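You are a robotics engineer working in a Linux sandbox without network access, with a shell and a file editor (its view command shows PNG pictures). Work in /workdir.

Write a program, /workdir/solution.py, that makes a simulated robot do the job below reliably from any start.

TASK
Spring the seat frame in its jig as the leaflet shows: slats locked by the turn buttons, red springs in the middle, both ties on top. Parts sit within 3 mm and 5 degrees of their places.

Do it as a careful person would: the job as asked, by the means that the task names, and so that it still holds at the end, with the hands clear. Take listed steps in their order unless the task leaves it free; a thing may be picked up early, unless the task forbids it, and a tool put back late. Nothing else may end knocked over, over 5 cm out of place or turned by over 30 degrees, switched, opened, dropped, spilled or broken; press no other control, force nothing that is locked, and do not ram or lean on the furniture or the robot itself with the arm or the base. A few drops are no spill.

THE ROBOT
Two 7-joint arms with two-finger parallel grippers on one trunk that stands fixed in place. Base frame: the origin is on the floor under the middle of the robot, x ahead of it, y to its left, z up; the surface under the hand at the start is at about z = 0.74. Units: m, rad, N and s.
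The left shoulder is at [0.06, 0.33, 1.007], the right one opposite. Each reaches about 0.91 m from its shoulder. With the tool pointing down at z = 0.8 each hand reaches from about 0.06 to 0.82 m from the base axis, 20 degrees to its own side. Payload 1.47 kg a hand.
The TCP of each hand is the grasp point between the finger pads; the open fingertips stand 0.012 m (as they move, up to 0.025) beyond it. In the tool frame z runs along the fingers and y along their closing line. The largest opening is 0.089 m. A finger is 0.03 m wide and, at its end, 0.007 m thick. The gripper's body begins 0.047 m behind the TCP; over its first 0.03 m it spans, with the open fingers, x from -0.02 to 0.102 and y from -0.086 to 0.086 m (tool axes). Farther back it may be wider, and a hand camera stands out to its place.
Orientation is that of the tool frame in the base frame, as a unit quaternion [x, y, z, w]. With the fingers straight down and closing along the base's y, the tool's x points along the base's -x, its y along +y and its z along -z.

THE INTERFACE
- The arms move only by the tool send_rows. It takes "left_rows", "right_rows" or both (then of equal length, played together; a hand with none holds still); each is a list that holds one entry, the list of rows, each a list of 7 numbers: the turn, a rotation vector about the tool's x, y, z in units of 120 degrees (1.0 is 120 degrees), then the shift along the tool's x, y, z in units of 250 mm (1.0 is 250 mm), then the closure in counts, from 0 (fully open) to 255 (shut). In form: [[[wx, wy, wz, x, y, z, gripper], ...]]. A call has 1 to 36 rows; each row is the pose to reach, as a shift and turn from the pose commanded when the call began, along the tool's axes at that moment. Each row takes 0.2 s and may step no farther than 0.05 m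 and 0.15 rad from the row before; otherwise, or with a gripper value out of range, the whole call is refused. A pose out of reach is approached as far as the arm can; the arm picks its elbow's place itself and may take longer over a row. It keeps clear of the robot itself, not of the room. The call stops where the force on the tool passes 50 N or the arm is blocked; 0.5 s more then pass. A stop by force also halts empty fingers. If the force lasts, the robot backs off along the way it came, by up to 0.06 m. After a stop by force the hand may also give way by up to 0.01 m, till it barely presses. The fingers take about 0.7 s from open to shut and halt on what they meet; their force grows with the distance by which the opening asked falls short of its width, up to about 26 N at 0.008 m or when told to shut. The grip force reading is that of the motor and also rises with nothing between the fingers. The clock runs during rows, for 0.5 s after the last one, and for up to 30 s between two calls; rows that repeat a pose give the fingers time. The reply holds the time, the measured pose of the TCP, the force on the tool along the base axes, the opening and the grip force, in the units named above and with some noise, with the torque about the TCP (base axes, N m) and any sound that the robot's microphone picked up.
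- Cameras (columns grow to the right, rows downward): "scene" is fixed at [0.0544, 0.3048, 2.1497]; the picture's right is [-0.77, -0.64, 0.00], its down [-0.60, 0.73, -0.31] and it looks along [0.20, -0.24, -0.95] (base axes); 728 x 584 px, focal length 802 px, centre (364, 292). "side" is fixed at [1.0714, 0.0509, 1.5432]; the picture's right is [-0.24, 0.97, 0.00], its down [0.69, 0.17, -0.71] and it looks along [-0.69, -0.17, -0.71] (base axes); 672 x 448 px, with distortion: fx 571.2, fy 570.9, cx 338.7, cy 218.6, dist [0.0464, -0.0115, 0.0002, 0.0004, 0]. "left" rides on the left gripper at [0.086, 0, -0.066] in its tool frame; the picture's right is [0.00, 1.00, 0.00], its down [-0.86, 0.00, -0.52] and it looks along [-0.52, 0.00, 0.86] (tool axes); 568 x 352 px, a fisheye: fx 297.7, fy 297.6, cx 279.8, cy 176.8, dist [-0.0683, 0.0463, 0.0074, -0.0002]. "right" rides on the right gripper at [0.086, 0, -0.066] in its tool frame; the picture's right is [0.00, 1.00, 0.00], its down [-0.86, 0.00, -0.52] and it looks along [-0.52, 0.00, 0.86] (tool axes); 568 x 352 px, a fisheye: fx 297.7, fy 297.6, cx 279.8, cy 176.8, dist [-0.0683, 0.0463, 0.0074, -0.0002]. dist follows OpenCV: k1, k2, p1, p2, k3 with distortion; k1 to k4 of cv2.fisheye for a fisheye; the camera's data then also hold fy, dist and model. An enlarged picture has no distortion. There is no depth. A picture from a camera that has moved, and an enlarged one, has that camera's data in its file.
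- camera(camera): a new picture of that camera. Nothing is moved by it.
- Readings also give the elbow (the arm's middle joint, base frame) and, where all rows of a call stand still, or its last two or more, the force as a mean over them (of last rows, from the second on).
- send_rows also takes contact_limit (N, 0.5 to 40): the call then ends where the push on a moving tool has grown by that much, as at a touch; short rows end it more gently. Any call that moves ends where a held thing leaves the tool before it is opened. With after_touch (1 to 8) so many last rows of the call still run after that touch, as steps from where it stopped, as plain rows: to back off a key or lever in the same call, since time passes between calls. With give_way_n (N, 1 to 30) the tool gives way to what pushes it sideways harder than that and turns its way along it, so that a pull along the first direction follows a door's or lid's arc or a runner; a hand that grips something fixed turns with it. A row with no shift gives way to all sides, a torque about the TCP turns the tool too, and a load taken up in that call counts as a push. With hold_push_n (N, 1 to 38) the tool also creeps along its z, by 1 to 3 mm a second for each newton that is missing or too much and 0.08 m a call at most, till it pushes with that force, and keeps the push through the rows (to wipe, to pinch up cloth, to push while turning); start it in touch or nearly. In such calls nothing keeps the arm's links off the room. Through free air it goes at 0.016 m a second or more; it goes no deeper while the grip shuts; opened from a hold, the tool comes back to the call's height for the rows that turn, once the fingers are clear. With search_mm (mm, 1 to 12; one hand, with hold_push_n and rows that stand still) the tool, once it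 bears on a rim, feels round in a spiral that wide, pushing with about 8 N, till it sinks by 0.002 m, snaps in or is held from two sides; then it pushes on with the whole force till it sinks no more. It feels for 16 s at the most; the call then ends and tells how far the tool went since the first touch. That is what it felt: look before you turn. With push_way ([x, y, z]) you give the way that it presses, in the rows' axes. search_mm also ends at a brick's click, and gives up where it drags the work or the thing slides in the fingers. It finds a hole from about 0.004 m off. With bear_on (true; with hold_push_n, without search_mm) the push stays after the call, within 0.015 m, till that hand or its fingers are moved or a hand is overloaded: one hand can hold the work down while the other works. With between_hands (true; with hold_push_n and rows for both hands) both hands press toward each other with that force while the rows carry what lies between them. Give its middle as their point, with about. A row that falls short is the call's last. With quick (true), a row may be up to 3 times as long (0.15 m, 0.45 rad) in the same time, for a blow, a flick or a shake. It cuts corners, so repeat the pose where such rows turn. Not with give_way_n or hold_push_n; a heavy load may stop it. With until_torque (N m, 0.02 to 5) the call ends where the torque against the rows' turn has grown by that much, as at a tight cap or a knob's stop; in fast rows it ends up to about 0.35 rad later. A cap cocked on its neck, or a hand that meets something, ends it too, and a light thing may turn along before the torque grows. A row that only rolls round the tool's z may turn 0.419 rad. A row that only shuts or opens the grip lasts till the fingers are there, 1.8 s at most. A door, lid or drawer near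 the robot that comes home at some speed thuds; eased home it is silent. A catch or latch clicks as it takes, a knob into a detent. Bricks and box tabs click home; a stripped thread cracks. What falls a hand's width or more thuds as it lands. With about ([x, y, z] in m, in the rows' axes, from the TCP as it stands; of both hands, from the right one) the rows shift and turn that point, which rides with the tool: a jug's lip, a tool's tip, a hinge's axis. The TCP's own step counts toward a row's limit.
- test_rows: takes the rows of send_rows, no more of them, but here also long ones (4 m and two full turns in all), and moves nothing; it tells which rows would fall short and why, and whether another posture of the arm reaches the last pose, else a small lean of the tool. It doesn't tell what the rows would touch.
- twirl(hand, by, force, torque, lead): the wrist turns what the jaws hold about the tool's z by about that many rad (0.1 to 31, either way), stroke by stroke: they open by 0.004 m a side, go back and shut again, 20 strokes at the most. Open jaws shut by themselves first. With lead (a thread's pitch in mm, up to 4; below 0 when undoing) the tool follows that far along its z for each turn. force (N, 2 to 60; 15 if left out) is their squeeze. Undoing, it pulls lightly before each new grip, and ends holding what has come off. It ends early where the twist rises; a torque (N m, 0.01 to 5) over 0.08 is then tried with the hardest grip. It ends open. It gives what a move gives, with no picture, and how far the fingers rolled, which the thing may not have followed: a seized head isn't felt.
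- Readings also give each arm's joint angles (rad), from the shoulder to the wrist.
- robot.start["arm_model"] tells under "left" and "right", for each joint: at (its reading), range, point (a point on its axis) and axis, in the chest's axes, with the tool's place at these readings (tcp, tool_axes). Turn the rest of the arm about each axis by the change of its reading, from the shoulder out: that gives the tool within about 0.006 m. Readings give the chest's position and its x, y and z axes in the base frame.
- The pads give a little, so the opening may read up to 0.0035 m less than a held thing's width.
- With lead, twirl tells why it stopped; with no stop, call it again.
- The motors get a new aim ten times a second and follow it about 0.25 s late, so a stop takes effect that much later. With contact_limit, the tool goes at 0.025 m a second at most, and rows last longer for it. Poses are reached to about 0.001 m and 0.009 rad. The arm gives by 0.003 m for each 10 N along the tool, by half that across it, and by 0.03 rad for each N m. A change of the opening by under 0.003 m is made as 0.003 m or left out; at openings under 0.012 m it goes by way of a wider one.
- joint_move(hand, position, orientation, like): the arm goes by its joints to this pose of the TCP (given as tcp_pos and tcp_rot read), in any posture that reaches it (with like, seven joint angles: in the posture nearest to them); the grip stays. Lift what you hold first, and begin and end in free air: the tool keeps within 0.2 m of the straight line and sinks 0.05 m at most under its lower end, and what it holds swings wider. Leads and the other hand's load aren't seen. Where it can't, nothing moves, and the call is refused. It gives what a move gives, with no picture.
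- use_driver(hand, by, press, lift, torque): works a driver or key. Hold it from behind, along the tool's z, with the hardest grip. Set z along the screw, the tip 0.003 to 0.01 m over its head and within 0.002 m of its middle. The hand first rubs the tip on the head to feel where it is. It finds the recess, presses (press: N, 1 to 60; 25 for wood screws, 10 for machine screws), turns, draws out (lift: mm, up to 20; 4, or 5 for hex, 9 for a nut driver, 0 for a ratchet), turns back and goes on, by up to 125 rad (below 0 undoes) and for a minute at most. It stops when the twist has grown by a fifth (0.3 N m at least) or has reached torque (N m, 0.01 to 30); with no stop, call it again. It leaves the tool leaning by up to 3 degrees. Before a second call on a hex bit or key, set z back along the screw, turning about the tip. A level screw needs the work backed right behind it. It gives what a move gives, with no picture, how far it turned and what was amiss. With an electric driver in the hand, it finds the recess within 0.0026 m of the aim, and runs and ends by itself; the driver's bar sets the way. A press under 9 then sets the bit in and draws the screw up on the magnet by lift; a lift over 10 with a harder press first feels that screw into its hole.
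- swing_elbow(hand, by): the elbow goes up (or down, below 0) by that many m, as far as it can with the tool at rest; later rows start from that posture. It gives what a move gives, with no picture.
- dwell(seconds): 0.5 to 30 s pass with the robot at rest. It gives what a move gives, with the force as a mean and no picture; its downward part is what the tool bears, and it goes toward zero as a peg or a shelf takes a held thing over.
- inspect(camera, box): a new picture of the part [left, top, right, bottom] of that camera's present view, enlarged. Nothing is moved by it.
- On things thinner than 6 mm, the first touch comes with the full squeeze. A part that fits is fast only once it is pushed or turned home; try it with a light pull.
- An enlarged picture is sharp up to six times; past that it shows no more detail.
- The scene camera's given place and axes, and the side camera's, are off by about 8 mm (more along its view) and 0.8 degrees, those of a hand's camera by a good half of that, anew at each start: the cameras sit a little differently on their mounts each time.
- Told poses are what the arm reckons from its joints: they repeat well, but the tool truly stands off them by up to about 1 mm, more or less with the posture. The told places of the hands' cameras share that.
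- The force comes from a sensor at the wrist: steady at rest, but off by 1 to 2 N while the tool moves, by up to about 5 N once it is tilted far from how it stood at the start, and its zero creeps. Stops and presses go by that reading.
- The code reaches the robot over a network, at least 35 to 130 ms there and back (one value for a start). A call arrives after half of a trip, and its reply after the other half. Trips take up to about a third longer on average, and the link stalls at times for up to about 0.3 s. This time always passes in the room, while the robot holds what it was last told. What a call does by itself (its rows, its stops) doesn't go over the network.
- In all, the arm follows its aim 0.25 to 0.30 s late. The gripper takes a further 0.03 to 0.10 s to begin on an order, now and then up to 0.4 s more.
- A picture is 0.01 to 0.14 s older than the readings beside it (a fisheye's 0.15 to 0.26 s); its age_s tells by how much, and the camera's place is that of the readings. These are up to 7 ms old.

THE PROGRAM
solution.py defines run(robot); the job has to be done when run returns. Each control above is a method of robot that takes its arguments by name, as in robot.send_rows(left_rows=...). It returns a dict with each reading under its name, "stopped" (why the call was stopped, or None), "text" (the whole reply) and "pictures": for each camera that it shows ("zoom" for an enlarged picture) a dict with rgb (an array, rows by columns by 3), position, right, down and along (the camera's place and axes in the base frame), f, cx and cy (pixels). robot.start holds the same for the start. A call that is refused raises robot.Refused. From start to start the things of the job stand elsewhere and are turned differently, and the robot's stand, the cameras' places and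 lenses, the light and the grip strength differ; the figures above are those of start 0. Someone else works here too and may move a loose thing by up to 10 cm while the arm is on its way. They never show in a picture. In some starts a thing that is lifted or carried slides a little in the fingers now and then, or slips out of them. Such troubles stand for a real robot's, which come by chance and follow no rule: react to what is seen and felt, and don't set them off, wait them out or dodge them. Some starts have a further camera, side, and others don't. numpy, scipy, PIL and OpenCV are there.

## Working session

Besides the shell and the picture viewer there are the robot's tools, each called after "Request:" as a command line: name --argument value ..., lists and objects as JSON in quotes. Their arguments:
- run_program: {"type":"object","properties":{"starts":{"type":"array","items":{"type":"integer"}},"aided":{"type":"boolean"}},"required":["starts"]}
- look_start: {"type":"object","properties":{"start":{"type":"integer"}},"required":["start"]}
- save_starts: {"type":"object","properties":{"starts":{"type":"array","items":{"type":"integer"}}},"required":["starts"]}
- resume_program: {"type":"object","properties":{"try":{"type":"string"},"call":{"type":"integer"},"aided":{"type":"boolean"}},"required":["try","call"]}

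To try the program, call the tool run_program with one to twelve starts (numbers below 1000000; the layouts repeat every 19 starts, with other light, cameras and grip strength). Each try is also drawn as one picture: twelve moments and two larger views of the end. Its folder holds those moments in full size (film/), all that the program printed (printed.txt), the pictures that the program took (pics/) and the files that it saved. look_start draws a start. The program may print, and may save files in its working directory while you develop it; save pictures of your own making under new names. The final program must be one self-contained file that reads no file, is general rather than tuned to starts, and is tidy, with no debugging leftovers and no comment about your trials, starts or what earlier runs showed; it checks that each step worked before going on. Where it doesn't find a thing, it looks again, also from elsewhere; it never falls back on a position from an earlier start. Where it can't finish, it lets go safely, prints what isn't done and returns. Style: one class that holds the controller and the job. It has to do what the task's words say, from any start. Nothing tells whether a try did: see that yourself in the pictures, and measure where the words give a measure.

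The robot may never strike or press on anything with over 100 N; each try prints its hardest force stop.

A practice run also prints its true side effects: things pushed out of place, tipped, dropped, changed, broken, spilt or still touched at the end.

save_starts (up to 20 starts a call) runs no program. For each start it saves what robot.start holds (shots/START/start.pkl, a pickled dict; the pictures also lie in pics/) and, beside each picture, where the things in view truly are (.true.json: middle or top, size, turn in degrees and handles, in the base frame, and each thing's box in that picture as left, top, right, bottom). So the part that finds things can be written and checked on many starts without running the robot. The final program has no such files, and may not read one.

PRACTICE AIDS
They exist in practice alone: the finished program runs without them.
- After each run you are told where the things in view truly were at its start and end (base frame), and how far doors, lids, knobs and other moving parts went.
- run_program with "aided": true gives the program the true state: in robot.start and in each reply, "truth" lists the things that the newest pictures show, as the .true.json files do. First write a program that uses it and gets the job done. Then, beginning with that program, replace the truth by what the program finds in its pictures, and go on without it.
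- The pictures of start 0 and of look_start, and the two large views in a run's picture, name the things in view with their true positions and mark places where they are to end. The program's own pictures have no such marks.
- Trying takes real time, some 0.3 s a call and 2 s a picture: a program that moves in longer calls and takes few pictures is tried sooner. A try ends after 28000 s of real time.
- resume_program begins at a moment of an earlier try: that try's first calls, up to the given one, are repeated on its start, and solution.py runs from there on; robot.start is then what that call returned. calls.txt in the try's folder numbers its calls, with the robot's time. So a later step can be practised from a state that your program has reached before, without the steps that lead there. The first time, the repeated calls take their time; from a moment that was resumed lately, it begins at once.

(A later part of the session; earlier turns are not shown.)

Request:
run_program --starts '[0,1,3,5,7,8,9,10,14,17]' --aided true

```text
start 0: the program ran to its end; ended at 72 s after 44 calls; force stops 0; side effects: none; picture: runs/008_start0/film.png
truly, at the start (base frame, m): steel spring slat middle [0.295, 0.035, 0.766], turned 0.0 degrees; steel spring slat middle [0.295, -0.195, 0.766], turned 0.0 degrees; steel spring slat middle [0.46, -0.305, 0.766], turned -90.0 degrees; steel spring slat middle [0.46, -0.385, 0.766], turned -90.0 degrees; blue coil spring middle [0.355, 0.145, 0.789], turned -90.0 degrees; blue coil spring middle [0.397, 0.23, 0.789], turned -50.0 degrees; red coil spring middle [0.315, 0.23, 0.789], turned -10.0 degrees; red coil spring middle [0.428, 0.145, 0.789], turned 30.0 degrees; red coil spring middle [0.501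, 0.145, 0.789], turned 70.0 degrees; red coil spring middle [0.561, 0.23, 0.789], turned 110.0 degrees; blue coil spring middle [0.479, 0.23, 0.789], turned 150.0 degrees; blue coil spring middle [0.574, 0.145, 0.789], turned -170.0 degrees; spring tie middle [0.45, 0.316, 0.763], turned 0.0 degrees; spring tie middle [0.407, -0.512, 0.763], turned 161.0 degrees; front right turn button middle [0.374, -0.142, 0.791], turned to 0.0 degrees (shut 0.0, open 90.0); back right turn button middle [0.556, -0.142, 0.791], turned to 0.0 degrees (shut 0.0, open 90.0)
truly, at the end (base frame, m): steel spring slat middle [0.295, 0.035, 0.766], turned 0.0 degrees; steel spring slat middle [0.295, -0.195, 0.766], turned 0.0 degrees; steel spring slat middle [0.46, -0.305, 0.766], turned -90.0 degrees; steel spring slat middle [0.46, -0.385, 0.766], turned -90.0 degrees; blue coil spring middle [0.355, 0.145, 0.789], turned -90.0 degrees; blue coil spring middle [0.397, 0.23, 0.789], turned -50.0 degrees; red coil spring middle [0.315, 0.23, 0.789], turned -10.0 degrees; red coil spring middle [0.428, 0.145, 0.789], turned 30.0 degrees; red coil spring middle [0.501, 0.145, 0.789], turned 70.0 degrees; red coil spring middle [0.561, 0.23, 0.789], turned 110.0 degrees; blue coil spring middle [0.479, 0.23, 0.789], turned 150.0 degrees; blue coil spring middle [0.574, 0.145, 0.789], turned -170.0 degrees; spring tie middle [0.45, 0.316, 0.763], turned 0.0 degrees; spring tie middle [0.407, -0.512, 0.763], turned 161.0 degrees; yellow air stapler magazine slide middle [0.314, 0.818, 0.762], slid to 0.0 (shut 0.0, open 0.11); yellow air stapler trigger middle [0.364, 0.864, 0.762], turned to -0.0 degrees (shut 0.0, open 14.0)
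truly, parts that move: front right turn button turns from 0 (shut) to 90 (open) degrees: 0 at the start, 0 to 0 on the way, 0 at the end; back right turn button turns from 0 (shut) to 90 (open) degrees: 0 at the start, 0 to 0 on the way, 0 at the end; yellow air stapler magazine slide slides from 0 (shut) to 110 (open) mm: 0 at the start, 0 to 0 on the way, 0 at the end; yellow air stapler trigger turns from 0 (shut) to 14 (open) degrees: -0 at the start, -0 to -0 on the way, -0 at the end; back left turn button turns from 0 (shut) to 90 (open) degrees: 0 at the start, 0 to 0 on the way, 0 at the end; front left turn button turns from 0 (shut) to 90 (open) degrees: 0 at the start, 0 to 0 on the way, 0 at the end
-0.05] w 0.0889 0.0 None []
right t 26.3 p [ 0.465  -0.0801  0.9504] err mm [ 0.  -0.1  0.4] mrad [6.2 1.3 1.8] F [0.0, 0.0, 0.1] M [-0.01, 0.0, 0.02] w 0.0889 0.0 None []
right t 28.3 p [ 0.2948 -0.1945  0.8497] err mm [-0.2  0.5 -0.3] mrad [ 4.2 -1.4 -2.8] F [0.1, 0.3, 0.2] M [-0.04, 0.01, 0.01] w 0.0464 0.1 None []
right t 31.7 p [ 0.46   -0.3854  0.8499] err mm [ 0.  -0.4 -0.1] mrad [ 4.  0. -0.] F [-0.2, 0.3, 0.1] M [-0.04, -0.03, 0.01] w 0.0464 0.1 None []
right t 33.4 p [ 0.4069 -0.512   0.8697] err mm [-0.1  0.  -0.3] mrad [ 3.6 -2.6 -0. ] F [0.0, 0.2, 0.2] M [-0.03, 0.0, 0.01] w 0.0346 0.0 None []
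right t 36.9 p [ 0.4068 -0.5117  0.8693] err mm [-0.2  0.3 -0.7] mrad [3.3 2.3 0.6] F [0.1, 0.1, 0.0] M [-0.01, 0.01, 0.01] w 0.0889 0.0 None []
right t 39.4 p [ 0.1991 -0.6201  1.0791] err mm [-0.9 -0.1 -0.9] mrad [ 5.6 -0.5  0.4] F [0.2, 0.3, 0.0] M [-0.05, 0.02, 0.0] w 0.0889 0.0 None []
left t 44.0 p [ 0.4649 -0.0804  1.0001] err mm [-0.1 -0.4  0.1] mrad [1.4 1.4 0. ] F [-0.4, 0.2, -0.4] M [-0.04, -0.06, 0.01] w 0.0889 0.1 None []
left t 47.2 p [ 0.4649 -0.0801  0.9151] err mm [-0.1 -0.1  0.1] mrad [ 4.1 -1.8 -3.2] F [0.0, 0.3, -0.2] M [-0.05, -0.02, 0.01] w 0.0889 0.0 None []
left t 50.5 p [ 0.4646 -0.0801  0.9152] err mm [-0.4 -0.1  0.2] mrad [0.  2.8 2.8] F [0.0, 0.3, -0.2] M [-0.03, -0.01, 0.0] w 0.0889 0.1 None []
left t 54.0 p [ 0.4645 -0.08    0.9149] err mm [-0.5 -0.  -0.1] mrad [ 6. -2.  2.] F [0.0, 0.3, -0.3] M [-0.05, 0.0, 0.0] w 0.0889 0.1 None []
left t 55.8 p [ 0.4247 -0.0801  0.8955] err mm [-0.3 -0.1  0.5] mrad [ 0.5 -0.3 -1.9] F [0.0, 0.2, -0.6] M [-0.04, -0.05, -0.02] w 0.0889 0.1 None []
left t 58.5 p [ 0.4643 -0.0801  0.9499] err mm [-0.7 -0.1 -0.1] mrad [-2.7 -0.7 -2.8] F [0.1, 0.3, -0.1] M [-0.05, 0.0, 0.01] w 0.0889 0.1 None []
left t 61.5 p [0.3152 0.2297 0.8749] err mm [ 0.2 -0.3 -0.1] mrad [-0.7  1.9 -2.1] F [0.1, 0.5, 0.0] M [-0.06, 0.0, 0.01] w 0.0698 0.1 None []
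left t 63.8 p [0.4281 0.1442 0.8748] err mm [ 0.1 -0.8 -0.2] mrad [-1.4  4.2  2.8] F [-0.1, 0.6, -0.3] M [-0.08, -0.03, 0.01] w 0.0698 0.0 None []
left t 67.2 p [0.479  0.2304 0.8754] err mm [0.  0.4 0.4] mrad [0. 0. 0.] F [0.1, 0.4, 0.3] M [-0.06, 0.01, 0.01] w 0.0698 0.0 None []
left t 68.7 p [0.4497 0.3164 0.8746] err mm [-0.3  0.4 -0.4] mrad [-2.  0. -2.] F [-0.1, 0.7, 0.1] M [-0.11, -0.02, -0.01] w 0.0698 0.0 None []
left t 72.2 p [0.1995 0.6202 1.0803] err mm [-0.5  0.2  0.3] mrad [ 1.   4.3 -0.4] F [0.1, 0.5, -0.1] M [-0.06, 0.02, 0.0] w 0.0889 0.1 None []

start 1: the program ran to its end; ended at 74 s after 44 calls; force stops 0; side effects: none; picture: runs/008_start1/film.png
truly, at the start (base frame, m): steel spring slat middle [0.445, 0.135, 0.766], turned 0.0 degrees; steel spring slat middle [0.445, -0.095, 0.766], turned 0.0 degrees; steel spring slat middle [0.61, -0.205, 0.766], turned -90.0 degrees; steel spring slat middle [0.61, -0.285, 0.766], turned -90.0 degrees; blue coil spring middle [0.505, 0.245, 0.789], turned -90.0 degrees; blue coil spring middle [0.547, 0.33, 0.789], turned -50.0 degrees; red coil spring middle [0.465, 0.33, 0.789], turned -10.0 degrees; red coil spring middle [0.578, 0.245, 0.789], turned 30.0 degrees; red coil spring middle [0.651, 0.245, 0.789], turned 70.0 degrees; red coil spring middle [0.711, 0.33, 0.789], turned 110.0 degrees; blue coil spring middle [0.629, 0.33, 0.789], turned 150.0 degrees; blue coil spring middle [0.724, 0.245, 0.789], turned -170.0 degrees; spring tie middle [0.6, 0.416, 0.763], turned 0.0 degrees; spring tie middle [0.611, -0.394, 0.763], turned -10.0 degrees; front right turn button middle [0.524, -0.042, 0.791], turned to 0.0 degrees (shut 0.0, open 90.0); front left turn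 button middle [0.524, 0.082, 0.791], turned to 0.0 degrees (shut 0.0, open 90.0)
truly, at the end (base frame, m): steel spring slat middle [0.445, 0.135, 0.766], turned 0.0 degrees; steel spring slat middle [0.445, -0.095, 0.766], turned 0.0 degrees; steel spring slat middle [0.61, -0.205, 0.766], turned -90.0 degrees; steel spring slat middle [0.61, -0.285, 0.766], turned -90.0 degrees; blue coil spring middle [0.505, 0.245, 0.789], turned -90.0 degrees; blue coil spring middle [0.547, 0.33, 0.789], turned -50.0 degrees; red coil spring middle [0.47, 0.3, 0.789], turned -12.0 degrees; red coil spring middle [0.578, 0.245, 0.789], turned 30.0 degrees; red coil spring middle [0.651, 0.245, 0.789], turned 70.0 degrees; red coil spring middle [0.711, 0.33, 0.789], turned 110.0 degrees; blue coil spring middle [0.629, 0.33, 0.789], turned 150.0 degrees; blue coil spring middle [0.724, 0.245, 0.789], turned -170.0 degrees; spring tie middle [0.6, 0.416, 0.763], turned 0.0 degrees; spring tie middle [0.611, -0.394, 0.763], turned -10.0 degrees
truly, parts that move: front right turn button turns from 0 (shut) to 90 (open) degrees: 0 at the start, 0 to 0 on the way, 0 at the end; front left turn button turns from 0 (shut) to 90 (open) degrees: 0 at the start, 0 to 0 on the way, 0 at the end; back left turn button turns from 0 (shut) to 90 (open) degrees: 0 at the start, 0 to 0 on the way, 0 at the end; back right turn button turns from 0 (shut) to 90 (open) degrees: 0 at the start, 0 to 0 on the way, 0 at the end
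.05, -0.06, 0.01] w 0.0888 0.1 None []
right t 27.1 p [0.614  0.0206 0.9501] err mm [-1.   0.6  0.1] mrad [ 0.3 -4.5  0. ] F [-0.1, -0.3, -0.3] M [0.05, -0.02, -0.01] w 0.0888 0.0 None []
right t 29.2 p [ 0.4445 -0.0958  0.8505] err mm [-0.5 -0.8  0.5] mrad [-0.   2.8  1.4] F [0.1, 0.1, 0.0] M [-0.01, 0.0, 0.0] w 0.0464 0.1 None []
right t 32.6 p [ 0.6102 -0.2849  0.8497] err mm [ 0.2  0.1 -0.3] mrad [2. 0. 2.] F [-0.3, 0.1, -0.1] M [-0.01, -0.03, 0.0] w 0.0464 0.0 None []
right t 34.1 p [ 0.6116 -0.3939  0.8708] err mm [0.6 0.1 0.8] mrad [-0.2 -2.   2.3] F [-0.3, 0.0, -0.2] M [0.0, -0.04, -0.01] w 0.0352 0.0 None []
right t 37.5 p [ 0.6111 -0.3939  0.8706] err mm [0.1 0.1 0.6] mrad [-2.8  0.2  0.4] F [0.0, 0.0, 0.1] M [0.01, 0.01, 0.0] w 0.0888 0.0 None []
right t 40.9 p [ 0.2005 -0.6203  1.0809] err mm [ 0.5 -0.3  0.9] mrad [-1.3  1.5 -2.4] F [0.0, -0.1, 0.0] M [0.03, 0.01, 0.0] w 0.0888 0.1 None []
left t 45.5 p [0.6153 0.0195 0.9993] err mm [ 0.3 -0.5 -0.7] mrad [-4.2 -1.4  2.8] F [0.3, 0.1, -0.4] M [0.01, 0.04, -0.01] w 0.0888 0.1 None []
left t 48.7 p [0.6148 0.0201 0.9151] err mm [-0.2  0.1  0.1] mrad [ 1.9  2.1 -1.2] F [0.0, 0.1, -0.1] M [-0.03, -0.01, -0.01] w 0.0888 0.1 None []
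left t 51.9 p [0.6153 0.0203 0.9154] err mm [0.3 0.3 0.4] mrad [-1.4  1.4  2.8] F [-0.1, -0.1, -0.5] M [0.01, -0.01, 0.0] w 0.0888 0.1 None []
left t 55.4 p [0.6149 0.0203 0.9153] err mm [-0.1  0.3  0.3] mrad [-2. -2.  0.] F [-0.1, -0.3, -0.4] M [0.03, -0.01, 0.0] w 0.0888 0.0 None []
left t 57.2 p [0.5749 0.02   0.8949] err mm [-0.1  0.  -0.1] mrad [-3.3  3.6 -3. ] F [0.2, -0.4, -2.0] M [0.04, -0.11, 0.03] w 0.0888 0.0 None []
left t 59.8 p [0.6155 0.0197 0.9501] err mm [ 0.5 -0.3  0.1] mrad [-1.7  1.  -0. ] F [-0.2, 0.1, -0.3] M [-0.01, -0.03, 0.0] w 0.0888 0.0 None []
left t 63.0 p [0.4646 0.3301 0.8743] err mm [-0.4  0.1 -0.7] mrad [ 0.7 -1.9 -2.1] F [0.0, -0.1, -0.3] M [0.01, -0.01, 0.01] w 0.07 0.1 None []
left t 65.2 p [0.5782 0.2449 0.8748] err mm [ 0.2 -0.1 -0.2] mrad [-2.8  0.   1.4] F [-0.3, 0.0, -0.3] M [0.01, -0.03, 0.0] w 0.07 0.1 None []
left t 68.6 p [0.6294 0.3301 0.8749] err mm [ 0.4  0.1 -0.1] mrad [-2. -2.  2.] F [-0.2, 0.0, 0.0] M [-0.01, -0.04, 0.0] w 0.07 0.0 None []
left t 70.2 p [0.5997 0.4159 0.8745] err mm [-0.3 -0.1 -0.5] mrad [-2. -2.  0.] F [0.0, -0.1, -0.4] M [0.02, -0.01, -0.01] w 0.07 0.0 None []
left t 73.7 p [0.1995 0.6202 1.0792] err mm [-0.5  0.2 -0.8] mrad [ 0.2 -2.8 -0.4] F [-0.4, 0.0, -0.4] M [0.0, -0.07, -0.01] w 0.0888 0.1 None []

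start 3: the program ran to its end; ended at 64 s after 44 calls; force stops 0; side effects: none; picture: runs/008_start3/film.png
truly, at the start (base frame, m): steel spring slat middle [0.445, 0.035, 0.766], turned 0.0 degrees; steel spring slat middle [0.445, -0.195, 0.766], turned 0.0 degrees; steel spring slat middle [0.61, -0.305, 0.766], turned -90.0 degrees; steel spring slat middle [0.61, -0.385, 0.766], turned -90.0 degrees; blue coil spring middle [0.505, 0.145, 0.789], turned -90.0 degrees; blue coil spring middle [0.547, 0.23, 0.789], turned -50.0 degrees; red coil spring middle [0.465, 0.23, 0.789], turned -10.0 degrees; red coil spring middle [0.578, 0.145, 0.789], turned 30.0 degrees; red coil spring middle [0.651, 0.145, 0.789], turned 70.0 degrees; red coil spring middle [0.711, 0.23, 0.789], turned 110.0 degrees; blue coil spring middle [0.629, 0.23, 0.789], turned 150.0 degrees; blue coil spring middle [0.724, 0.145, 0.789], turned -170.0 degrees; spring tie middle [0.6, 0.316, 0.763], turned 0.0 degrees; spring tie middle [0.6, -0.47, 0.763], turned 0.0 degrees; front right turn button middle [0.524, -0.142, 0.791], turned to -0.0 degrees (shut 0.0, open 90.0); front left turn button middle [0.524, -0.018, 0.791], turned to -0.0 degrees (shut 0.0, open 90.0)
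truly, at the end (base frame, m): steel spring slat middle [0.445, 0.035, 0.766], turned 0.0 degrees; steel spring slat middle [0.445, -0.195, 0.766], turned 0.0 degrees; steel spring slat middle [0.61, -0.305, 0.766], turned -90.0 degrees; steel spring slat middle [0.61, -0.385, 0.766], turned -90.0 degrees; blue coil spring middle [0.505, 0.145, 0.789], turned -90.0 degrees; blue coil spring middle [0.547, 0.23, 0.789], turned -50.0 degrees; red coil spring middle [0.465, 0.23, 0.789], turned -10.0 degrees; red coil spring middle [0.578, 0.145, 0.789], turned 30.0 degrees; red coil spring middle [0.651, 0.145, 0.789], turned 70.0 degrees; red coil spring middle [0.711, 0.23, 0.789], turned 110.0 degrees; blue coil spring middle [0.629, 0.23, 0.789], turned 150.0 degrees; blue coil spring middle [0.724, 0.145, 0.789], turned -170.0 degrees; spring tie middle [0.6, 0.316, 0.763], turned 0.0 degrees; spring tie middle [0.6, -0.47, 0.763], turned 0.0 degrees; seat foam middle [0.98, 0.6, 0.772]; bare seat pad middle [0.98, 0.6, 0.747], turned -94.0 degrees
truly, parts that move: front right turn button turns from 0 (shut) to 90 (open) degrees: -0 at the start, -0 to -0 on the way, -0 at the end; front left turn button turns from 0 (shut) to 90 (open) degrees: -0 at the start, -0 to -0 on the way, -0 at the end; back right turn button turns from 0 (shut) to 90 (open) degrees: -0 at the start, -0 to -0 on the way, -0 at the end; back left turn button turns from 0 (shut) to 90 (open) degrees: -0 at the start, -0 to -0 on the way, -0 at the end
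w 0.0889 0.0 None []
right t 28.6 p [ 0.4453 -0.1948  0.8497] err mm [ 0.3  0.2 -0.3] mrad [0.  0.  2.8] F [-0.1, 0.0, -0.3] M [0.0, -0.02, -0.01] w 0.0463 0.0 None []
right t 32.0 p [ 0.6106 -0.3848  0.8501] err mm [0.6 0.2 0.1] mrad [-0.  2.  4.] F [0.0, -0.1, -0.4] M [0.01, -0.02, 0.01] w 0.0463 0.2 None []
right t 33.7 p [ 0.6001 -0.4699  0.8703] err mm [0.1 0.1 0.3] mrad [ 0.  0. -0.] F [-0.1, -0.1, -0.3] M [0.01, -0.02, 0.0] w 0.0351 0.2 None []
right t 37.1 p [ 0.6    -0.4699  0.8699] err mm [ 0.   0.1 -0.1] mrad [0.  0.  2.8] F [-0.2, -0.1, -0.4] M [0.0, -0.03, 0.01] w 0.0889 0.1 None []
right t 40.5 p [ 0.2004 -0.6203  1.0799] err mm [ 0.4 -0.3 -0.1] mrad [0.  0.  3.2] F [0.1, -0.2, -0.2] M [0.02, 0.0, 0.0] w 0.0889 0.1 None []
left t 42.6 p [0.3442 0.3773 1.0521] err mm [-270.8  457.3   52.1] mrad [  1.4   1.4 113.2] F [-0.2, 0.0, -0.4] M [0.0, -0.01, 0.0] w 0.0889 0.1 None []
left t 45.9 p [0.3442 0.3772 0.9671] err mm [-270.8  457.2   52.1] mrad [2.000e+00 1.000e-01 1.111e+02] F [0.0, -0.2, -0.1] M [0.04, -0.01, 0.01] w 0.0889 0.1 None []
left t 48.8 p [0.3437 0.3784 0.9682] err mm [-271.3  458.4   53.2] mrad [  -2.8    0.  -120.3] F [-0.2, 0.0, 0.0] M [-0.01, -0.04, 0.0] w 0.0889 0.1 None []
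left t 49.6 p [0.343  0.3793 0.9693] err mm [-272.   459.3   54.3] mrad [   -4.5    -4.5 -1678.3] F [-0.4, 0.1, -0.4] M [-0.03, -0.07, 0.01] w 0.0889 0.0 None []
left t 51.5 p [0.3477 0.4183 0.9493] err mm [-227.3  498.3   54.3] mrad [   -5.1    -3.1 -1681. ] F [-0.9, 0.6, -0.6] M [-0.12, -0.11, 0.08] w 0.0889 0.2 None []
left t 54.2 p [0.3427 0.3791 1.004 ] err mm [-272.3  459.1   54. ] mrad [   -7.3    -3.6 -1675.3] F [-0.2, 0.0, -0.3] M [0.0, -0.03, 0.0] w 0.0889 0.1 None []
left t 57.2 p [0.6666 0.4943 0.9279] err mm [201.6 264.3  52.9] mrad [   -3.5    -3.7 -1680.9] F [-0.1, 0.2, -0.1] M [-0.03, -0.01, -0.01] w 0.0699 0.0 None []
left t 59.5 p [0.5703 0.391  0.9292] err mm [ -7.7 246.   54.2] mrad [   -4.8    -8.  -1682.9] F [-0.6, -0.1, -0.7] M [-0.01, -0.08, -0.01] w 0.0699 0.1 None []
left t 61.8 p [0.6121 0.3594 0.9286] err mm [-16.9 129.4  53.6] mrad [   -5.2    -5.2 -2422.2] F [-0.2, 0.0, -0.2] M [0.0, -0.04, 0.0] w 0.0699 0.0 None []
left t 62.6 p [0.6127 0.3587 0.9287] err mm [12.7 42.7 53.7] mrad [   -5.2    -5.2 -2432.9] F [-0.4, 0.3, -0.1] M [-0.06, -0.05, 0.0] w 0.0699 0.1 None []
left t 63.9 p [0.7131 0.3642 0.9696] err mm [ 513.1 -255.8 -110.4] mrad [   -4.9     4.2 -1318. ] F [-1.2, 0.4, 0.3] M [-0.07, -0.15, 0.02] w 0.0889 0.1 None []

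start 5: the program ran to its end; ended at 74 s after 44 calls; force stops 0; side effects: none; picture: runs/008_start5/film.png
truly, at the start (base frame, m): steel spring slat middle [0.345, 0.135, 0.766], turned 0.0 degrees; steel spring slat middle [0.345, -0.095, 0.766], turned 0.0 degrees; steel spring slat middle [0.51, -0.205, 0.766], turned -90.0 degrees; steel spring slat middle [0.51, -0.285, 0.766], turned -90.0 degrees; blue coil spring middle [0.405, 0.245, 0.789], turned -90.0 degrees; blue coil spring middle [0.447, 0.33, 0.789], turned -50.0 degrees; red coil spring middle [0.365, 0.33, 0.789], turned -10.0 degrees; red coil spring middle [0.478, 0.245, 0.789], turned 30.0 degrees; red coil spring middle [0.551, 0.245, 0.789], turned 70.0 degrees; red coil spring middle [0.611, 0.33, 0.789], turned 110.0 degrees; blue coil spring middle [0.529, 0.33, 0.789], turned 150.0 degrees; blue coil spring middle [0.624, 0.245, 0.789], turned -170.0 degrees; spring tie middle [0.5, 0.416, 0.763], turned 0.0 degrees; spring tie middle [0.5, -0.428, 0.761], turned 13.0 degrees; front right turn button middle [0.424, -0.042, 0.791], turned to 0.0 degrees (shut 0.0, open 90.0); front left turn button middle [0.424, 0.082, 0.791], turned to 0.0 degrees (shut 0.0, open 90.0)
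truly, at the end (base frame, m): steel spring slat middle [0.345, 0.135, 0.766], turned 0.0 degrees; steel spring slat middle [0.345, -0.095, 0.766], turned 0.0 degrees; steel spring slat middle [0.51, -0.205, 0.766], turned -90.0 degrees; steel spring slat middle [0.51, -0.285, 0.766], turned -90.0 degrees; blue coil spring middle [0.405, 0.245, 0.789], turned -90.0 degrees; blue coil spring middle [0.447, 0.33, 0.789], turned -50.0 degrees; red coil spring middle [0.365, 0.33, 0.789], turned -10.0 degrees; red coil spring middle [0.478, 0.245, 0.789], turned 30.0 degrees; red coil spring middle [0.551, 0.245, 0.789], turned 70.0 degrees; red coil spring middle [0.611, 0.33, 0.789], turned 110.0 degrees; blue coil spring middle [0.529, 0.33, 0.789], turned 150.0 degrees; blue coil spring middle [0.624, 0.245, 0.789], turned -170.0 degrees; spring tie middle [0.5, 0.416, 0.763], turned 0.0 degrees; spring tie middle [0.5, -0.428, 0.761], turned 13.0 degrees
truly, parts that move: front right turn button turns from 0 (shut) to 90 (open) degrees: 0 at the start, 0 to 0 on the way, 0 at the end; front left turn button turns from 0 (shut) to 90 (open) degrees: 0 at the start, 0 to 0 on the way, 0 at the end; back left turn button turns from 0 (shut) to 90 (open) degrees: 0 at the start, 0 to 0 on the way, 0 at the end; back right turn button turns from 0 (shut) to 90 (open) degrees: 0 at the start, 0 to 0 on the way, 0 at the end
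3, 0.1] M [-0.04, -0.01, -0.02] w 0.0888 0.0 None []
right t 27.2 p [0.5153 0.0204 0.9496] err mm [ 0.3  0.4 -0.4] mrad [0. 0. 0.] F [0.2, 0.0, -0.4] M [-0.01, 0.02, -0.01] w 0.0888 0.0 None []
right t 29.2 p [ 0.345  -0.0944  0.8497] err mm [ 0.   0.6 -0.3] mrad [ 0.  -2.8 -0. ] F [0.2, 0.0, 0.2] M [0.0, 0.03, 0.01] w 0.046 0.1 None []
right t 32.7 p [ 0.5101 -0.2846  0.8497] err mm [ 0.1  0.4 -0.3] mrad [-0.  4. -4.] F [0.3, -0.3, 0.0] M [0.04, 0.04, 0.0] w 0.046 0.1 None []
right t 34.4 p [ 0.4996 -0.4281  0.8695] err mm [-0.4 -0.1 -0.5] mrad [ 4.   0.5 -2.5] F [0.3, -0.2, 0.1] M [0.03, 0.05, 0.0] w 0.0353 0.1 None []
right t 37.8 p [ 0.4999 -0.4271  0.8695] err mm [-0.1  0.9 -0.5] mrad [ 2.5  3.1 -0.3] F [-0.1, -0.2, 0.1] M [0.02, -0.02, 0.0] w 0.0888 0.0 None []
right t 41.1 p [ 0.1988 -0.619   1.0794] err mm [-1.2  1.  -0.6] mrad [-0.5 -5.6 -4. ] F [0.4, -0.4, 0.4] M [0.06, 0.05, 0.0] w 0.0888 0.0 None []
left t 45.7 p [0.5146 0.0193 1.0001] err mm [-0.4 -0.7  0.1] mrad [ 1.4 -1.4  2.8] F [-0.2, 0.0, -0.1] M [-0.01, -0.03, 0.01] w 0.0888 0.1 None []
left t 48.9 p [0.5151 0.02   0.9145] err mm [ 0.1  0.  -0.5] mrad [ 4.1 -1.8  2.8] F [0.0, 0.0, 0.2] M [-0.01, 0.01, 0.0] w 0.0888 0.1 None []
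left t 52.2 p [0.515  0.0199 0.9155] err mm [ 0.  -0.1  0.5] mrad [-4.2 -1.4  0. ] F [-0.2, -0.2, 0.1] M [0.02, -0.03, 0.0] w 0.0888 0.1 None []
left t 55.7 p [0.5152 0.0202 0.9152] err mm [0.2 0.2 0.2] mrad [ 2.  2. -2.] F [-0.2, -0.1, 0.1] M [0.0, -0.04, 0.0] w 0.0888 0.0 None []
left t 57.5 p [0.4751 0.0198 0.8959] err mm [ 0.1 -0.2  0.9] mrad [ 3.9 -2.2  1. ] F [-0.2, 0.4, 0.4] M [-0.05, 0.0, -0.04] w 0.0888 0.1 None []
left t 60.2 p [0.5146 0.0197 0.9502] err mm [-0.4 -0.3  0.2] mrad [ 1.7 -1.  -1.8] F [0.1, -0.1, 0.1] M [0.01, 0.01, 0.01] w 0.0888 0.0 None []
left t 63.4 p [0.3643 0.3303 0.875 ] err mm [-0.7  0.3  0. ] mrad [ 0.   0.  -0.2] F [-0.3, -0.4, 0.3] M [0.06, -0.05, 0.0] w 0.0699 0.1 None []
left t 65.6 p [0.4783 0.2444 0.8748] err mm [ 0.3 -0.6 -0.2] mrad [0.  0.  2.8] F [-0.3, 0.1, 0.0] M [-0.03, -0.04, 0.0] w 0.0699 0.0 None []
left t 69.1 p [0.5295 0.33   0.8752] err mm [0.5 0.  0.2] mrad [-4. -2.  0.] F [-0.3, -0.1, 0.1] M [0.01, -0.04, 0.0] w 0.0699 0.0 None []
left t 70.6 p [0.4996 0.4162 0.8755] err mm [-0.4  0.2  0.5] mrad [-4. -2.  0.] F [-0.2, -0.2, 0.2] M [0.03, -0.04, 0.0] w 0.0699 0.0 None []
left t 73.7 p [0.1995 0.6206 1.0793] err mm [-0.5  0.6 -0.7] mrad [-4.1 -1.8  5.3] F [-0.1, 0.0, 0.4] M [-0.01, -0.02, 0.0] w 0.0888 0.1 None []

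start 7: the program ran to its end; ended at 75 s after 44 calls; force stops 0; side effects: none; picture: runs/008_start7/film.png
truly, at the start (base frame, m): steel spring slat middle [0.395, -0.015, 0.766], turned 0.0 degrees; steel spring slat middle [0.395, -0.245, 0.766], turned 0.0 degrees; steel spring slat middle [0.56, -0.355, 0.766], turned -90.0 degrees; steel spring slat middle [0.56, -0.435, 0.766], turned -90.0 degrees; blue coil spring middle [0.455, 0.095, 0.789], turned -90.0 degrees; blue coil spring middle [0.497, 0.18, 0.789], turned -50.0 degrees; red coil spring middle [0.415, 0.18, 0.789], turned -10.0 degrees; red coil spring middle [0.528, 0.095, 0.789], turned 30.0 degrees; red coil spring middle [0.601, 0.095, 0.789], turned 70.0 degrees; red coil spring middle [0.661, 0.18, 0.789], turned 110.0 degrees; blue coil spring middle [0.579, 0.18, 0.789], turned 150.0 degrees; blue coil spring middle [0.674, 0.095, 0.789], turned -170.0 degrees; spring tie middle [0.55, 0.266, 0.763], turned 0.0 degrees; spring tie middle [0.505, -0.59, 0.756], turned -179.0 degrees; front right turn button middle [0.474, -0.192, 0.791], turned to 0.0 degrees (shut 0.0, open 90.0); front left turn button middle [0.474, -0.068, 0.791], turned to 0.0 degrees (shut 0.0, open 90.0)
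truly, at the end (base frame, m): steel spring slat middle [0.395, -0.015, 0.766], turned 0.0 degrees; steel spring slat middle [0.395, -0.245, 0.766], turned 0.0 degrees; steel spring slat middle [0.56, -0.355, 0.766], turned -90.0 degrees; steel spring slat middle [0.56, -0.435, 0.766], turned -90.0 degrees; blue coil spring middle [0.455, 0.095, 0.789], turned -90.0 degrees; blue coil spring middle [0.497, 0.18, 0.789], turned -50.0 degrees; red coil spring middle [0.415, 0.18, 0.789], turned -10.0 degrees; red coil spring middle [0.528, 0.095, 0.789], turned 30.0 degrees; red coil spring middle [0.601, 0.095, 0.789], turned 70.0 degrees; red coil spring middle [0.661, 0.18, 0.789], turned 110.0 degrees; blue coil spring middle [0.579, 0.18, 0.789], turned 150.0 degrees; blue coil spring middle [0.674, 0.095, 0.789], turned -170.0 degrees; spring tie middle [0.55, 0.266, 0.763], turned 0.0 degrees; spring tie middle [0.505, -0.59, 0.756], turned -179.0 degrees; yellow air stapler hose coupler middle [0.306, 0.832, 0.762], turned -82.0 degrees; yellow air stapler magazine slide middle [0.415, 0.768, 0.762], slid to 0.0 (shut 0.0, open 0.11)
truly, parts that move: front right turn button turns from 0 (shut) to 90 (open) degrees: 0 at the start, 0 to 0 on the way, 0 at the end; front left turn button turns from 0 (shut) to 90 (open) degrees: 0 at the start, 0 to 0 on the way, 0 at the end; yellow air stapler magazine slide slides from 0 (shut) to 110 (open) mm: 0 at the start, 0 to 0 on the way, 0 at the end; back right turn button turns from 0 (shut) to 90 (open) degrees: 0 at the start, 0 to 0 on the way, 0 at the end; back left turn button turns from 0 (shut) to 90 (open) degrees: 0 at the start, 0 to 0 on the way, 0 at the end
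[0.16, 0.01, 0.1] w 0.0888 0.0 None []
right t 26.8 p [ 0.5644 -0.1302  0.9495] err mm [-0.6 -0.2 -0.5] mrad [ 1.5  5.5 -1.7] F [-0.5, 0.0, -0.1] M [-0.01, -0.08, 0.0] w 0.0888 0.0 None []
right t 28.8 p [ 0.3942 -0.2455  0.8501] err mm [-0.8 -0.5  0.1] mrad [ 4.2 -1.4 -2.8] F [-0.1, 0.3, 0.2] M [-0.04, -0.01, 0.0] w 0.0464 0.1 None []
right t 32.4 p [ 0.5595 -0.4354  0.8494] err mm [-0.5 -0.4 -0.6] mrad [ 4.  4. -2.] F [0.0, 0.2, 0.1] M [-0.03, 0.0, 0.0] w 0.0464 0.0 None []
right t 34.3 p [ 0.5045 -0.5901  0.8704] err mm [-0.5 -0.1  0.4] mrad [ 2.   4.  -3.5] F [-0.2, 0.0, 0.0] M [0.0, -0.03, -0.01] w 0.0344 0.1 None []
right t 37.8 p [ 0.5046 -0.5901  0.8703] err mm [-0.4 -0.1  0.3] mrad [-2.9  2.8 -3.3] F [-0.1, 0.2, 0.2] M [-0.03, -0.02, 0.0] w 0.0888 0.1 None []
right t 40.8 p [ 0.1995 -0.62    1.0801] err mm [-0.5  0.   0.1] mrad [0.  0.  0.4] F [0.0, 0.2, 0.0] M [-0.03, 0.0, 0.0] w 0.0888 0.0 None []
left t 45.8 p [ 0.5631 -0.1272  1.0004] err mm [-1.9  2.8  0.4] mrad [-2.8 -2.8  0. ] F [-0.1, 0.2, 0.5] M [-0.02, 0.0, 0.0] w 0.0888 0.1 None []
left t 49.0 p [ 0.563  -0.1268  0.9149] err mm [-2.   3.2 -0.1] mrad [-2.  -0.1  0.8] F [-0.1, 0.1, -0.1] M [0.01, -0.02, 0.01] w 0.0888 0.0 None []
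left t 52.4 p [ 0.5628 -0.1268  0.9142] err mm [-2.2  3.2 -0.8] mrad [0.  2.8 2.8] F [0.1, 0.1, -0.3] M [-0.01, 0.03, 0.0] w 0.0888 0.1 None []
left t 55.9 p [ 0.563  -0.1274  0.915 ] err mm [-2.   2.6  0. ] mrad [-4. -2.  4.] F [0.1, 0.2, 0.1] M [-0.01, 0.03, 0.0] w 0.0888 0.1 None []
left t 57.8 p [ 0.5231 -0.1271  0.8947] err mm [-1.9  2.9 -0.3] mrad [-1.  -0.3  3.9] F [0.4, -0.3, -0.1] M [0.04, 0.07, 0.02] w 0.0888 0.0 None []
left t 60.6 p [ 0.5632 -0.127   0.9501] err mm [-1.8  3.   0.1] mrad [-2.  -3.5 -1.8] F [0.1, 0.3, 0.1] M [-0.03, 0.03, 0.0] w 0.0888 0.0 None []
left t 63.6 p [0.4127 0.1832 0.8736] err mm [-2.3  3.2 -1.4] mrad [-8.7 -5.3  4.2] F [0.1, 0.0, -0.3] M [0.01, 0.0, -0.01] w 0.07 0.1 None []
left t 65.9 p [0.5264 0.0975 0.8744] err mm [-1.6  2.5 -0.6] mrad [ 0.   2.8 -4.2] F [0.2, 0.0, -0.4] M [0.02, 0.03, 0.01] w 0.07 0.1 None []
left t 69.5 p [0.5769 0.1834 0.874 ] err mm [-2.1  3.4 -1. ] mrad [-4.  2.  4.] F [0.0, 0.0, 0.1] M [0.01, 0.0, 0.0] w 0.07 0.0 None []
left t 71.2 p [0.5476 0.2691 0.8738] err mm [-2.4  3.1 -1.2] mrad [-6.  2.  4.] F [0.0, -0.2, -0.2] M [0.05, 0.0, 0.0] w 0.07 0.0 None []
left t 74.9 p [0.1962 0.6234 1.0775] err mm [-3.8  3.4 -2.5] mrad [-2.8 -0.2  4. ] F [0.2, 0.0, 0.3] M [-0.01, 0.04, 0.01] w 0.0888 0.0 None []

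start 8: the program ran to its end; ended at 65 s after 44 calls; force stops 0; side effects: none; picture: runs/008_start8/film.png
truly, at the start (base frame, m): steel spring slat middle [0.345, 0.135, 0.766], turned 0.0 degrees; steel spring slat middle [0.345, -0.095, 0.766], turned 0.0 degrees; steel spring slat middle [0.51, -0.205, 0.766], turned -90.0 degrees; steel spring slat middle [0.51, -0.285, 0.766], turned -90.0 degrees; blue coil spring middle [0.405, 0.245, 0.789], turned -90.0 degrees; blue coil spring middle [0.447, 0.33, 0.789], turned -50.0 degrees; red coil spring middle [0.365, 0.33, 0.789], turned -10.0 degrees; red coil spring middle [0.478, 0.245, 0.789], turned 30.0 degrees; red coil spring middle [0.551, 0.245, 0.789], turned 70.0 degrees; red coil spring middle [0.611, 0.33, 0.789], turned 110.0 degrees; blue coil spring middle [0.53, 0.343, 0.789], turned -172.0 degrees; blue coil spring middle [0.624, 0.245, 0.789], turned -170.0 degrees; spring tie middle [0.5, 0.416, 0.763], turned 0.0 degrees; spring tie middle [0.5, -0.37, 0.763], turned 0.0 degrees; front right turn button middle [0.424, -0.042, 0.791], turned to -0.0 degrees (shut 0.0, open 90.0); front left turn button middle [0.424, 0.082, 0.791], turned to -0.0 degrees (shut 0.0, open 90.0)
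truly, at the end (base frame, m): steel spring slat middle [0.345, 0.135, 0.766], turned 0.0 degrees; steel spring slat middle [0.345, -0.095, 0.766], turned 0.0 degrees; steel spring slat middle [0.51, -0.205, 0.766], turned -90.0 degrees; steel spring slat middle [0.51, -0.285, 0.766], turned -90.0 degrees; blue coil spring middle [0.405, 0.245, 0.789], turned -90.0 degrees; blue coil spring middle [0.447, 0.33, 0.789], turned -50.0 degrees; red coil spring middle [0.365, 0.33, 0.789], turned -10.0 degrees; red coil spring middle [0.478, 0.245, 0.789], turned 30.0 degrees; red coil spring middle [0.551, 0.245, 0.789], turned 70.0 degrees; red coil spring middle [0.611, 0.33, 0.789], turned 110.0 degrees; blue coil spring middle [0.53, 0.343, 0.789], turned -172.0 degrees; blue coil spring middle [0.624, 0.245, 0.789], turned -170.0 degrees; spring tie middle [0.5, 0.416, 0.763], turned 0.0 degrees; spring tie middle [0.5, -0.37, 0.763], turned 0.0 degrees; tape measure middle [0.992, 0.306, 0.773], turned -97.0 degrees; back left turn button middle [0.606, 0.082, 0.791], turned to -0.0 degrees (shut 0.0, open 90.0)
truly, parts that move: front right turn button turns from 0 (shut) to 90 (open) degrees: -0 at the start, -0 to -0 on the way, -0 at the end; front left turn button turns from 0 (shut) to 90 (open) degrees: -0 at the start, -0 to -0 on the way, -0 at the end; back right turn button turns from 0 (shut) to 90 (open) degrees: -0 at the start, -0 to -0 on the way, -0 at the end; back left turn button turns from 0 (shut) to 90 (open) degrees: -0 at the start, -0 to -0 on the way, -0 at the end
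, -0.3] M [0.05, 0.01, 0.0] w 0.0888 0.0 None []
right t 29.2 p [ 0.344  -0.0947  0.85  ] err mm [-1.   0.3  0. ] mrad [ 4.2  4.2 -1.4] F [0.0, 0.0, -0.1] M [0.02, 0.01, 0.0] w 0.046 0.0 None []
right t 32.7 p [ 0.5094 -0.2854  0.8499] err mm [-0.6 -0.4 -0.1] mrad [ 4. -4.  4.] F [0.1, -0.3, 0.2] M [0.05, 0.01, 0.0] w 0.046 0.1 None []
right t 34.2 p [ 0.4988 -0.3703  0.8697] err mm [-1.2 -0.3 -0.3] mrad [ 4.  4. -0.] F [0.0, -0.2, 0.0] M [0.03, 0.0, -0.01] w 0.0349 0.0 None []
right t 37.6 p [ 0.4993 -0.3695  0.8697] err mm [-0.7  0.5 -0.3] mrad [1.4 1.4 5.7] F [0.1, -0.2, -0.3] M [0.04, 0.02, 0.0] w 0.0888 0.1 None []
right t 40.9 p [ 0.1992 -0.6198  1.0801] err mm [-0.8  0.2  0.1] mrad [ 1.3 -1.5  1.7] F [0.3, -0.2, 0.3] M [0.04, 0.04, -0.01] w 0.0888 0.0 None []
left t 43.2 p [0.3361 0.3608 1.0454] err mm [-178.9  340.8   45.4] mrad [ 0.   2.8 99.1] F [0.1, 0.4, 0.0] M [-0.05, 0.01, 0.01] w 0.0888 0.0 None []
left t 46.4 p [0.3356 0.3611 0.9604] err mm [-179.4  341.1   45.4] mrad [-0.1  2.  95. ] F [0.1, 0.0, 0.1] M [0.0, 0.01, 0.01] w 0.0888 0.0 None []
left t 49.3 p [0.3347 0.3627 0.9622] err mm [-180.3  342.7   47.2] mrad [  -5.7    2.8 -168.5] F [0.1, 0.0, 0.1] M [0.01, 0.01, 0.0] w 0.0888 0.1 None []
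left t 50.2 p [0.3349 0.3636 0.9634] err mm [-180.1  343.6   48.4] mrad [   -9.1    -4.5 -1732.1] F [0.2, -0.2, 0.2] M [0.04, 0.03, 0.0] w 0.0888 0.1 None []
left t 52.0 p [0.3408 0.4024 0.9432] err mm [-134.2  382.4   48.2] mrad [   -6.1    -8.3 -1734.6] F [0.1, 0.1, -0.1] M [-0.05, 0.0, -0.01] w 0.0888 0.0 None []
left t 54.7 p [0.3348 0.3635 0.9985] err mm [-180.2  343.5   48.5] mrad [-8.2000e+00 -5.0000e-01 -1.7302e+03] F [0.1, 0.1, 0.0] M [-0.01, 0.02, -0.01] w 0.0888 0.0 None []
left t 57.7 p [0.6645 0.4617 0.9207] err mm [299.5 131.7  45.7] mrad [   -7.     -7.4 -1733.7] F [0.1, 0.2, 0.2] M [-0.03, 0.0, 0.01] w 0.0699 0.2 None []
left t 60.0 p [0.5627 0.3638 0.9222] err mm [ 84.7 118.8  47.2] mrad [   -3.2    -6.4 -1732.9] F [-0.1, -0.1, 0.5] M [0.01, -0.02, 0.0] w 0.0699 0.0 None []
left t 62.2 p [0.603  0.3295 0.9224] err mm [74.  -0.5 47.4] mrad [  -10.4    -5.2 -2462.7] F [0.0, 0.1, 0.1] M [-0.01, -0.01, 0.0] w 0.0699 0.0 None []
left t 63.1 p [0.6039 0.3296 0.9224] err mm [103.9 -86.4  47.4] mrad [  -10.5    -5.2 -2464.5] F [0.3, 0.2, -0.1] M [-0.02, 0.05, 0.0] w 0.0699 0.1 None []
left t 65.0 p [0.7371 0.341  0.9978] err mm [ 537.1 -279.   -82.2] mrad [   -8.9    -7.1 -1587.2] F [0.2, 0.2, -0.1] M [-0.03, 0.02, 0.01] w 0.0888 0.1 None []

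start 9: the program ran to its end; ended at 73 s after 44 calls; force stops 0; side effects: none; picture: runs/008_start9/film.png
truly, at the start (base frame, m): steel spring slat middle [0.345, 0.035, 0.766], turned 0.0 degrees; steel spring slat middle [0.345, -0.195, 0.766], turned 0.0 degrees; steel spring slat middle [0.51, -0.305, 0.766], turned -90.0 degrees; steel spring slat middle [0.51, -0.385, 0.766], turned -90.0 degrees; blue coil spring middle [0.405, 0.145, 0.789], turned -90.0 degrees; blue coil spring middle [0.447, 0.23, 0.789], turned -50.0 degrees; red coil spring middle [0.365, 0.23, 0.789], turned -10.0 degrees; red coil spring middle [0.478, 0.145, 0.789], turned 30.0 degrees; red coil spring middle [0.551, 0.145, 0.789], turned 70.0 degrees; red coil spring middle [0.611, 0.23, 0.789], turned 110.0 degrees; blue coil spring middle [0.529, 0.23, 0.789], turned 150.0 degrees; blue coil spring middle [0.624, 0.145, 0.789], turned -170.0 degrees; spring tie middle [0.5, 0.316, 0.763], turned 0.0 degrees; spring tie middle [0.488, -0.541, 0.757], turned -178.0 degrees; front right turn button middle [0.424, -0.142, 0.791], turned to -0.0 degrees (shut 0.0, open 90.0); front left turn button middle [0.424, -0.018, 0.791], turned to -0.0 degrees (shut 0.0, open 90.0)
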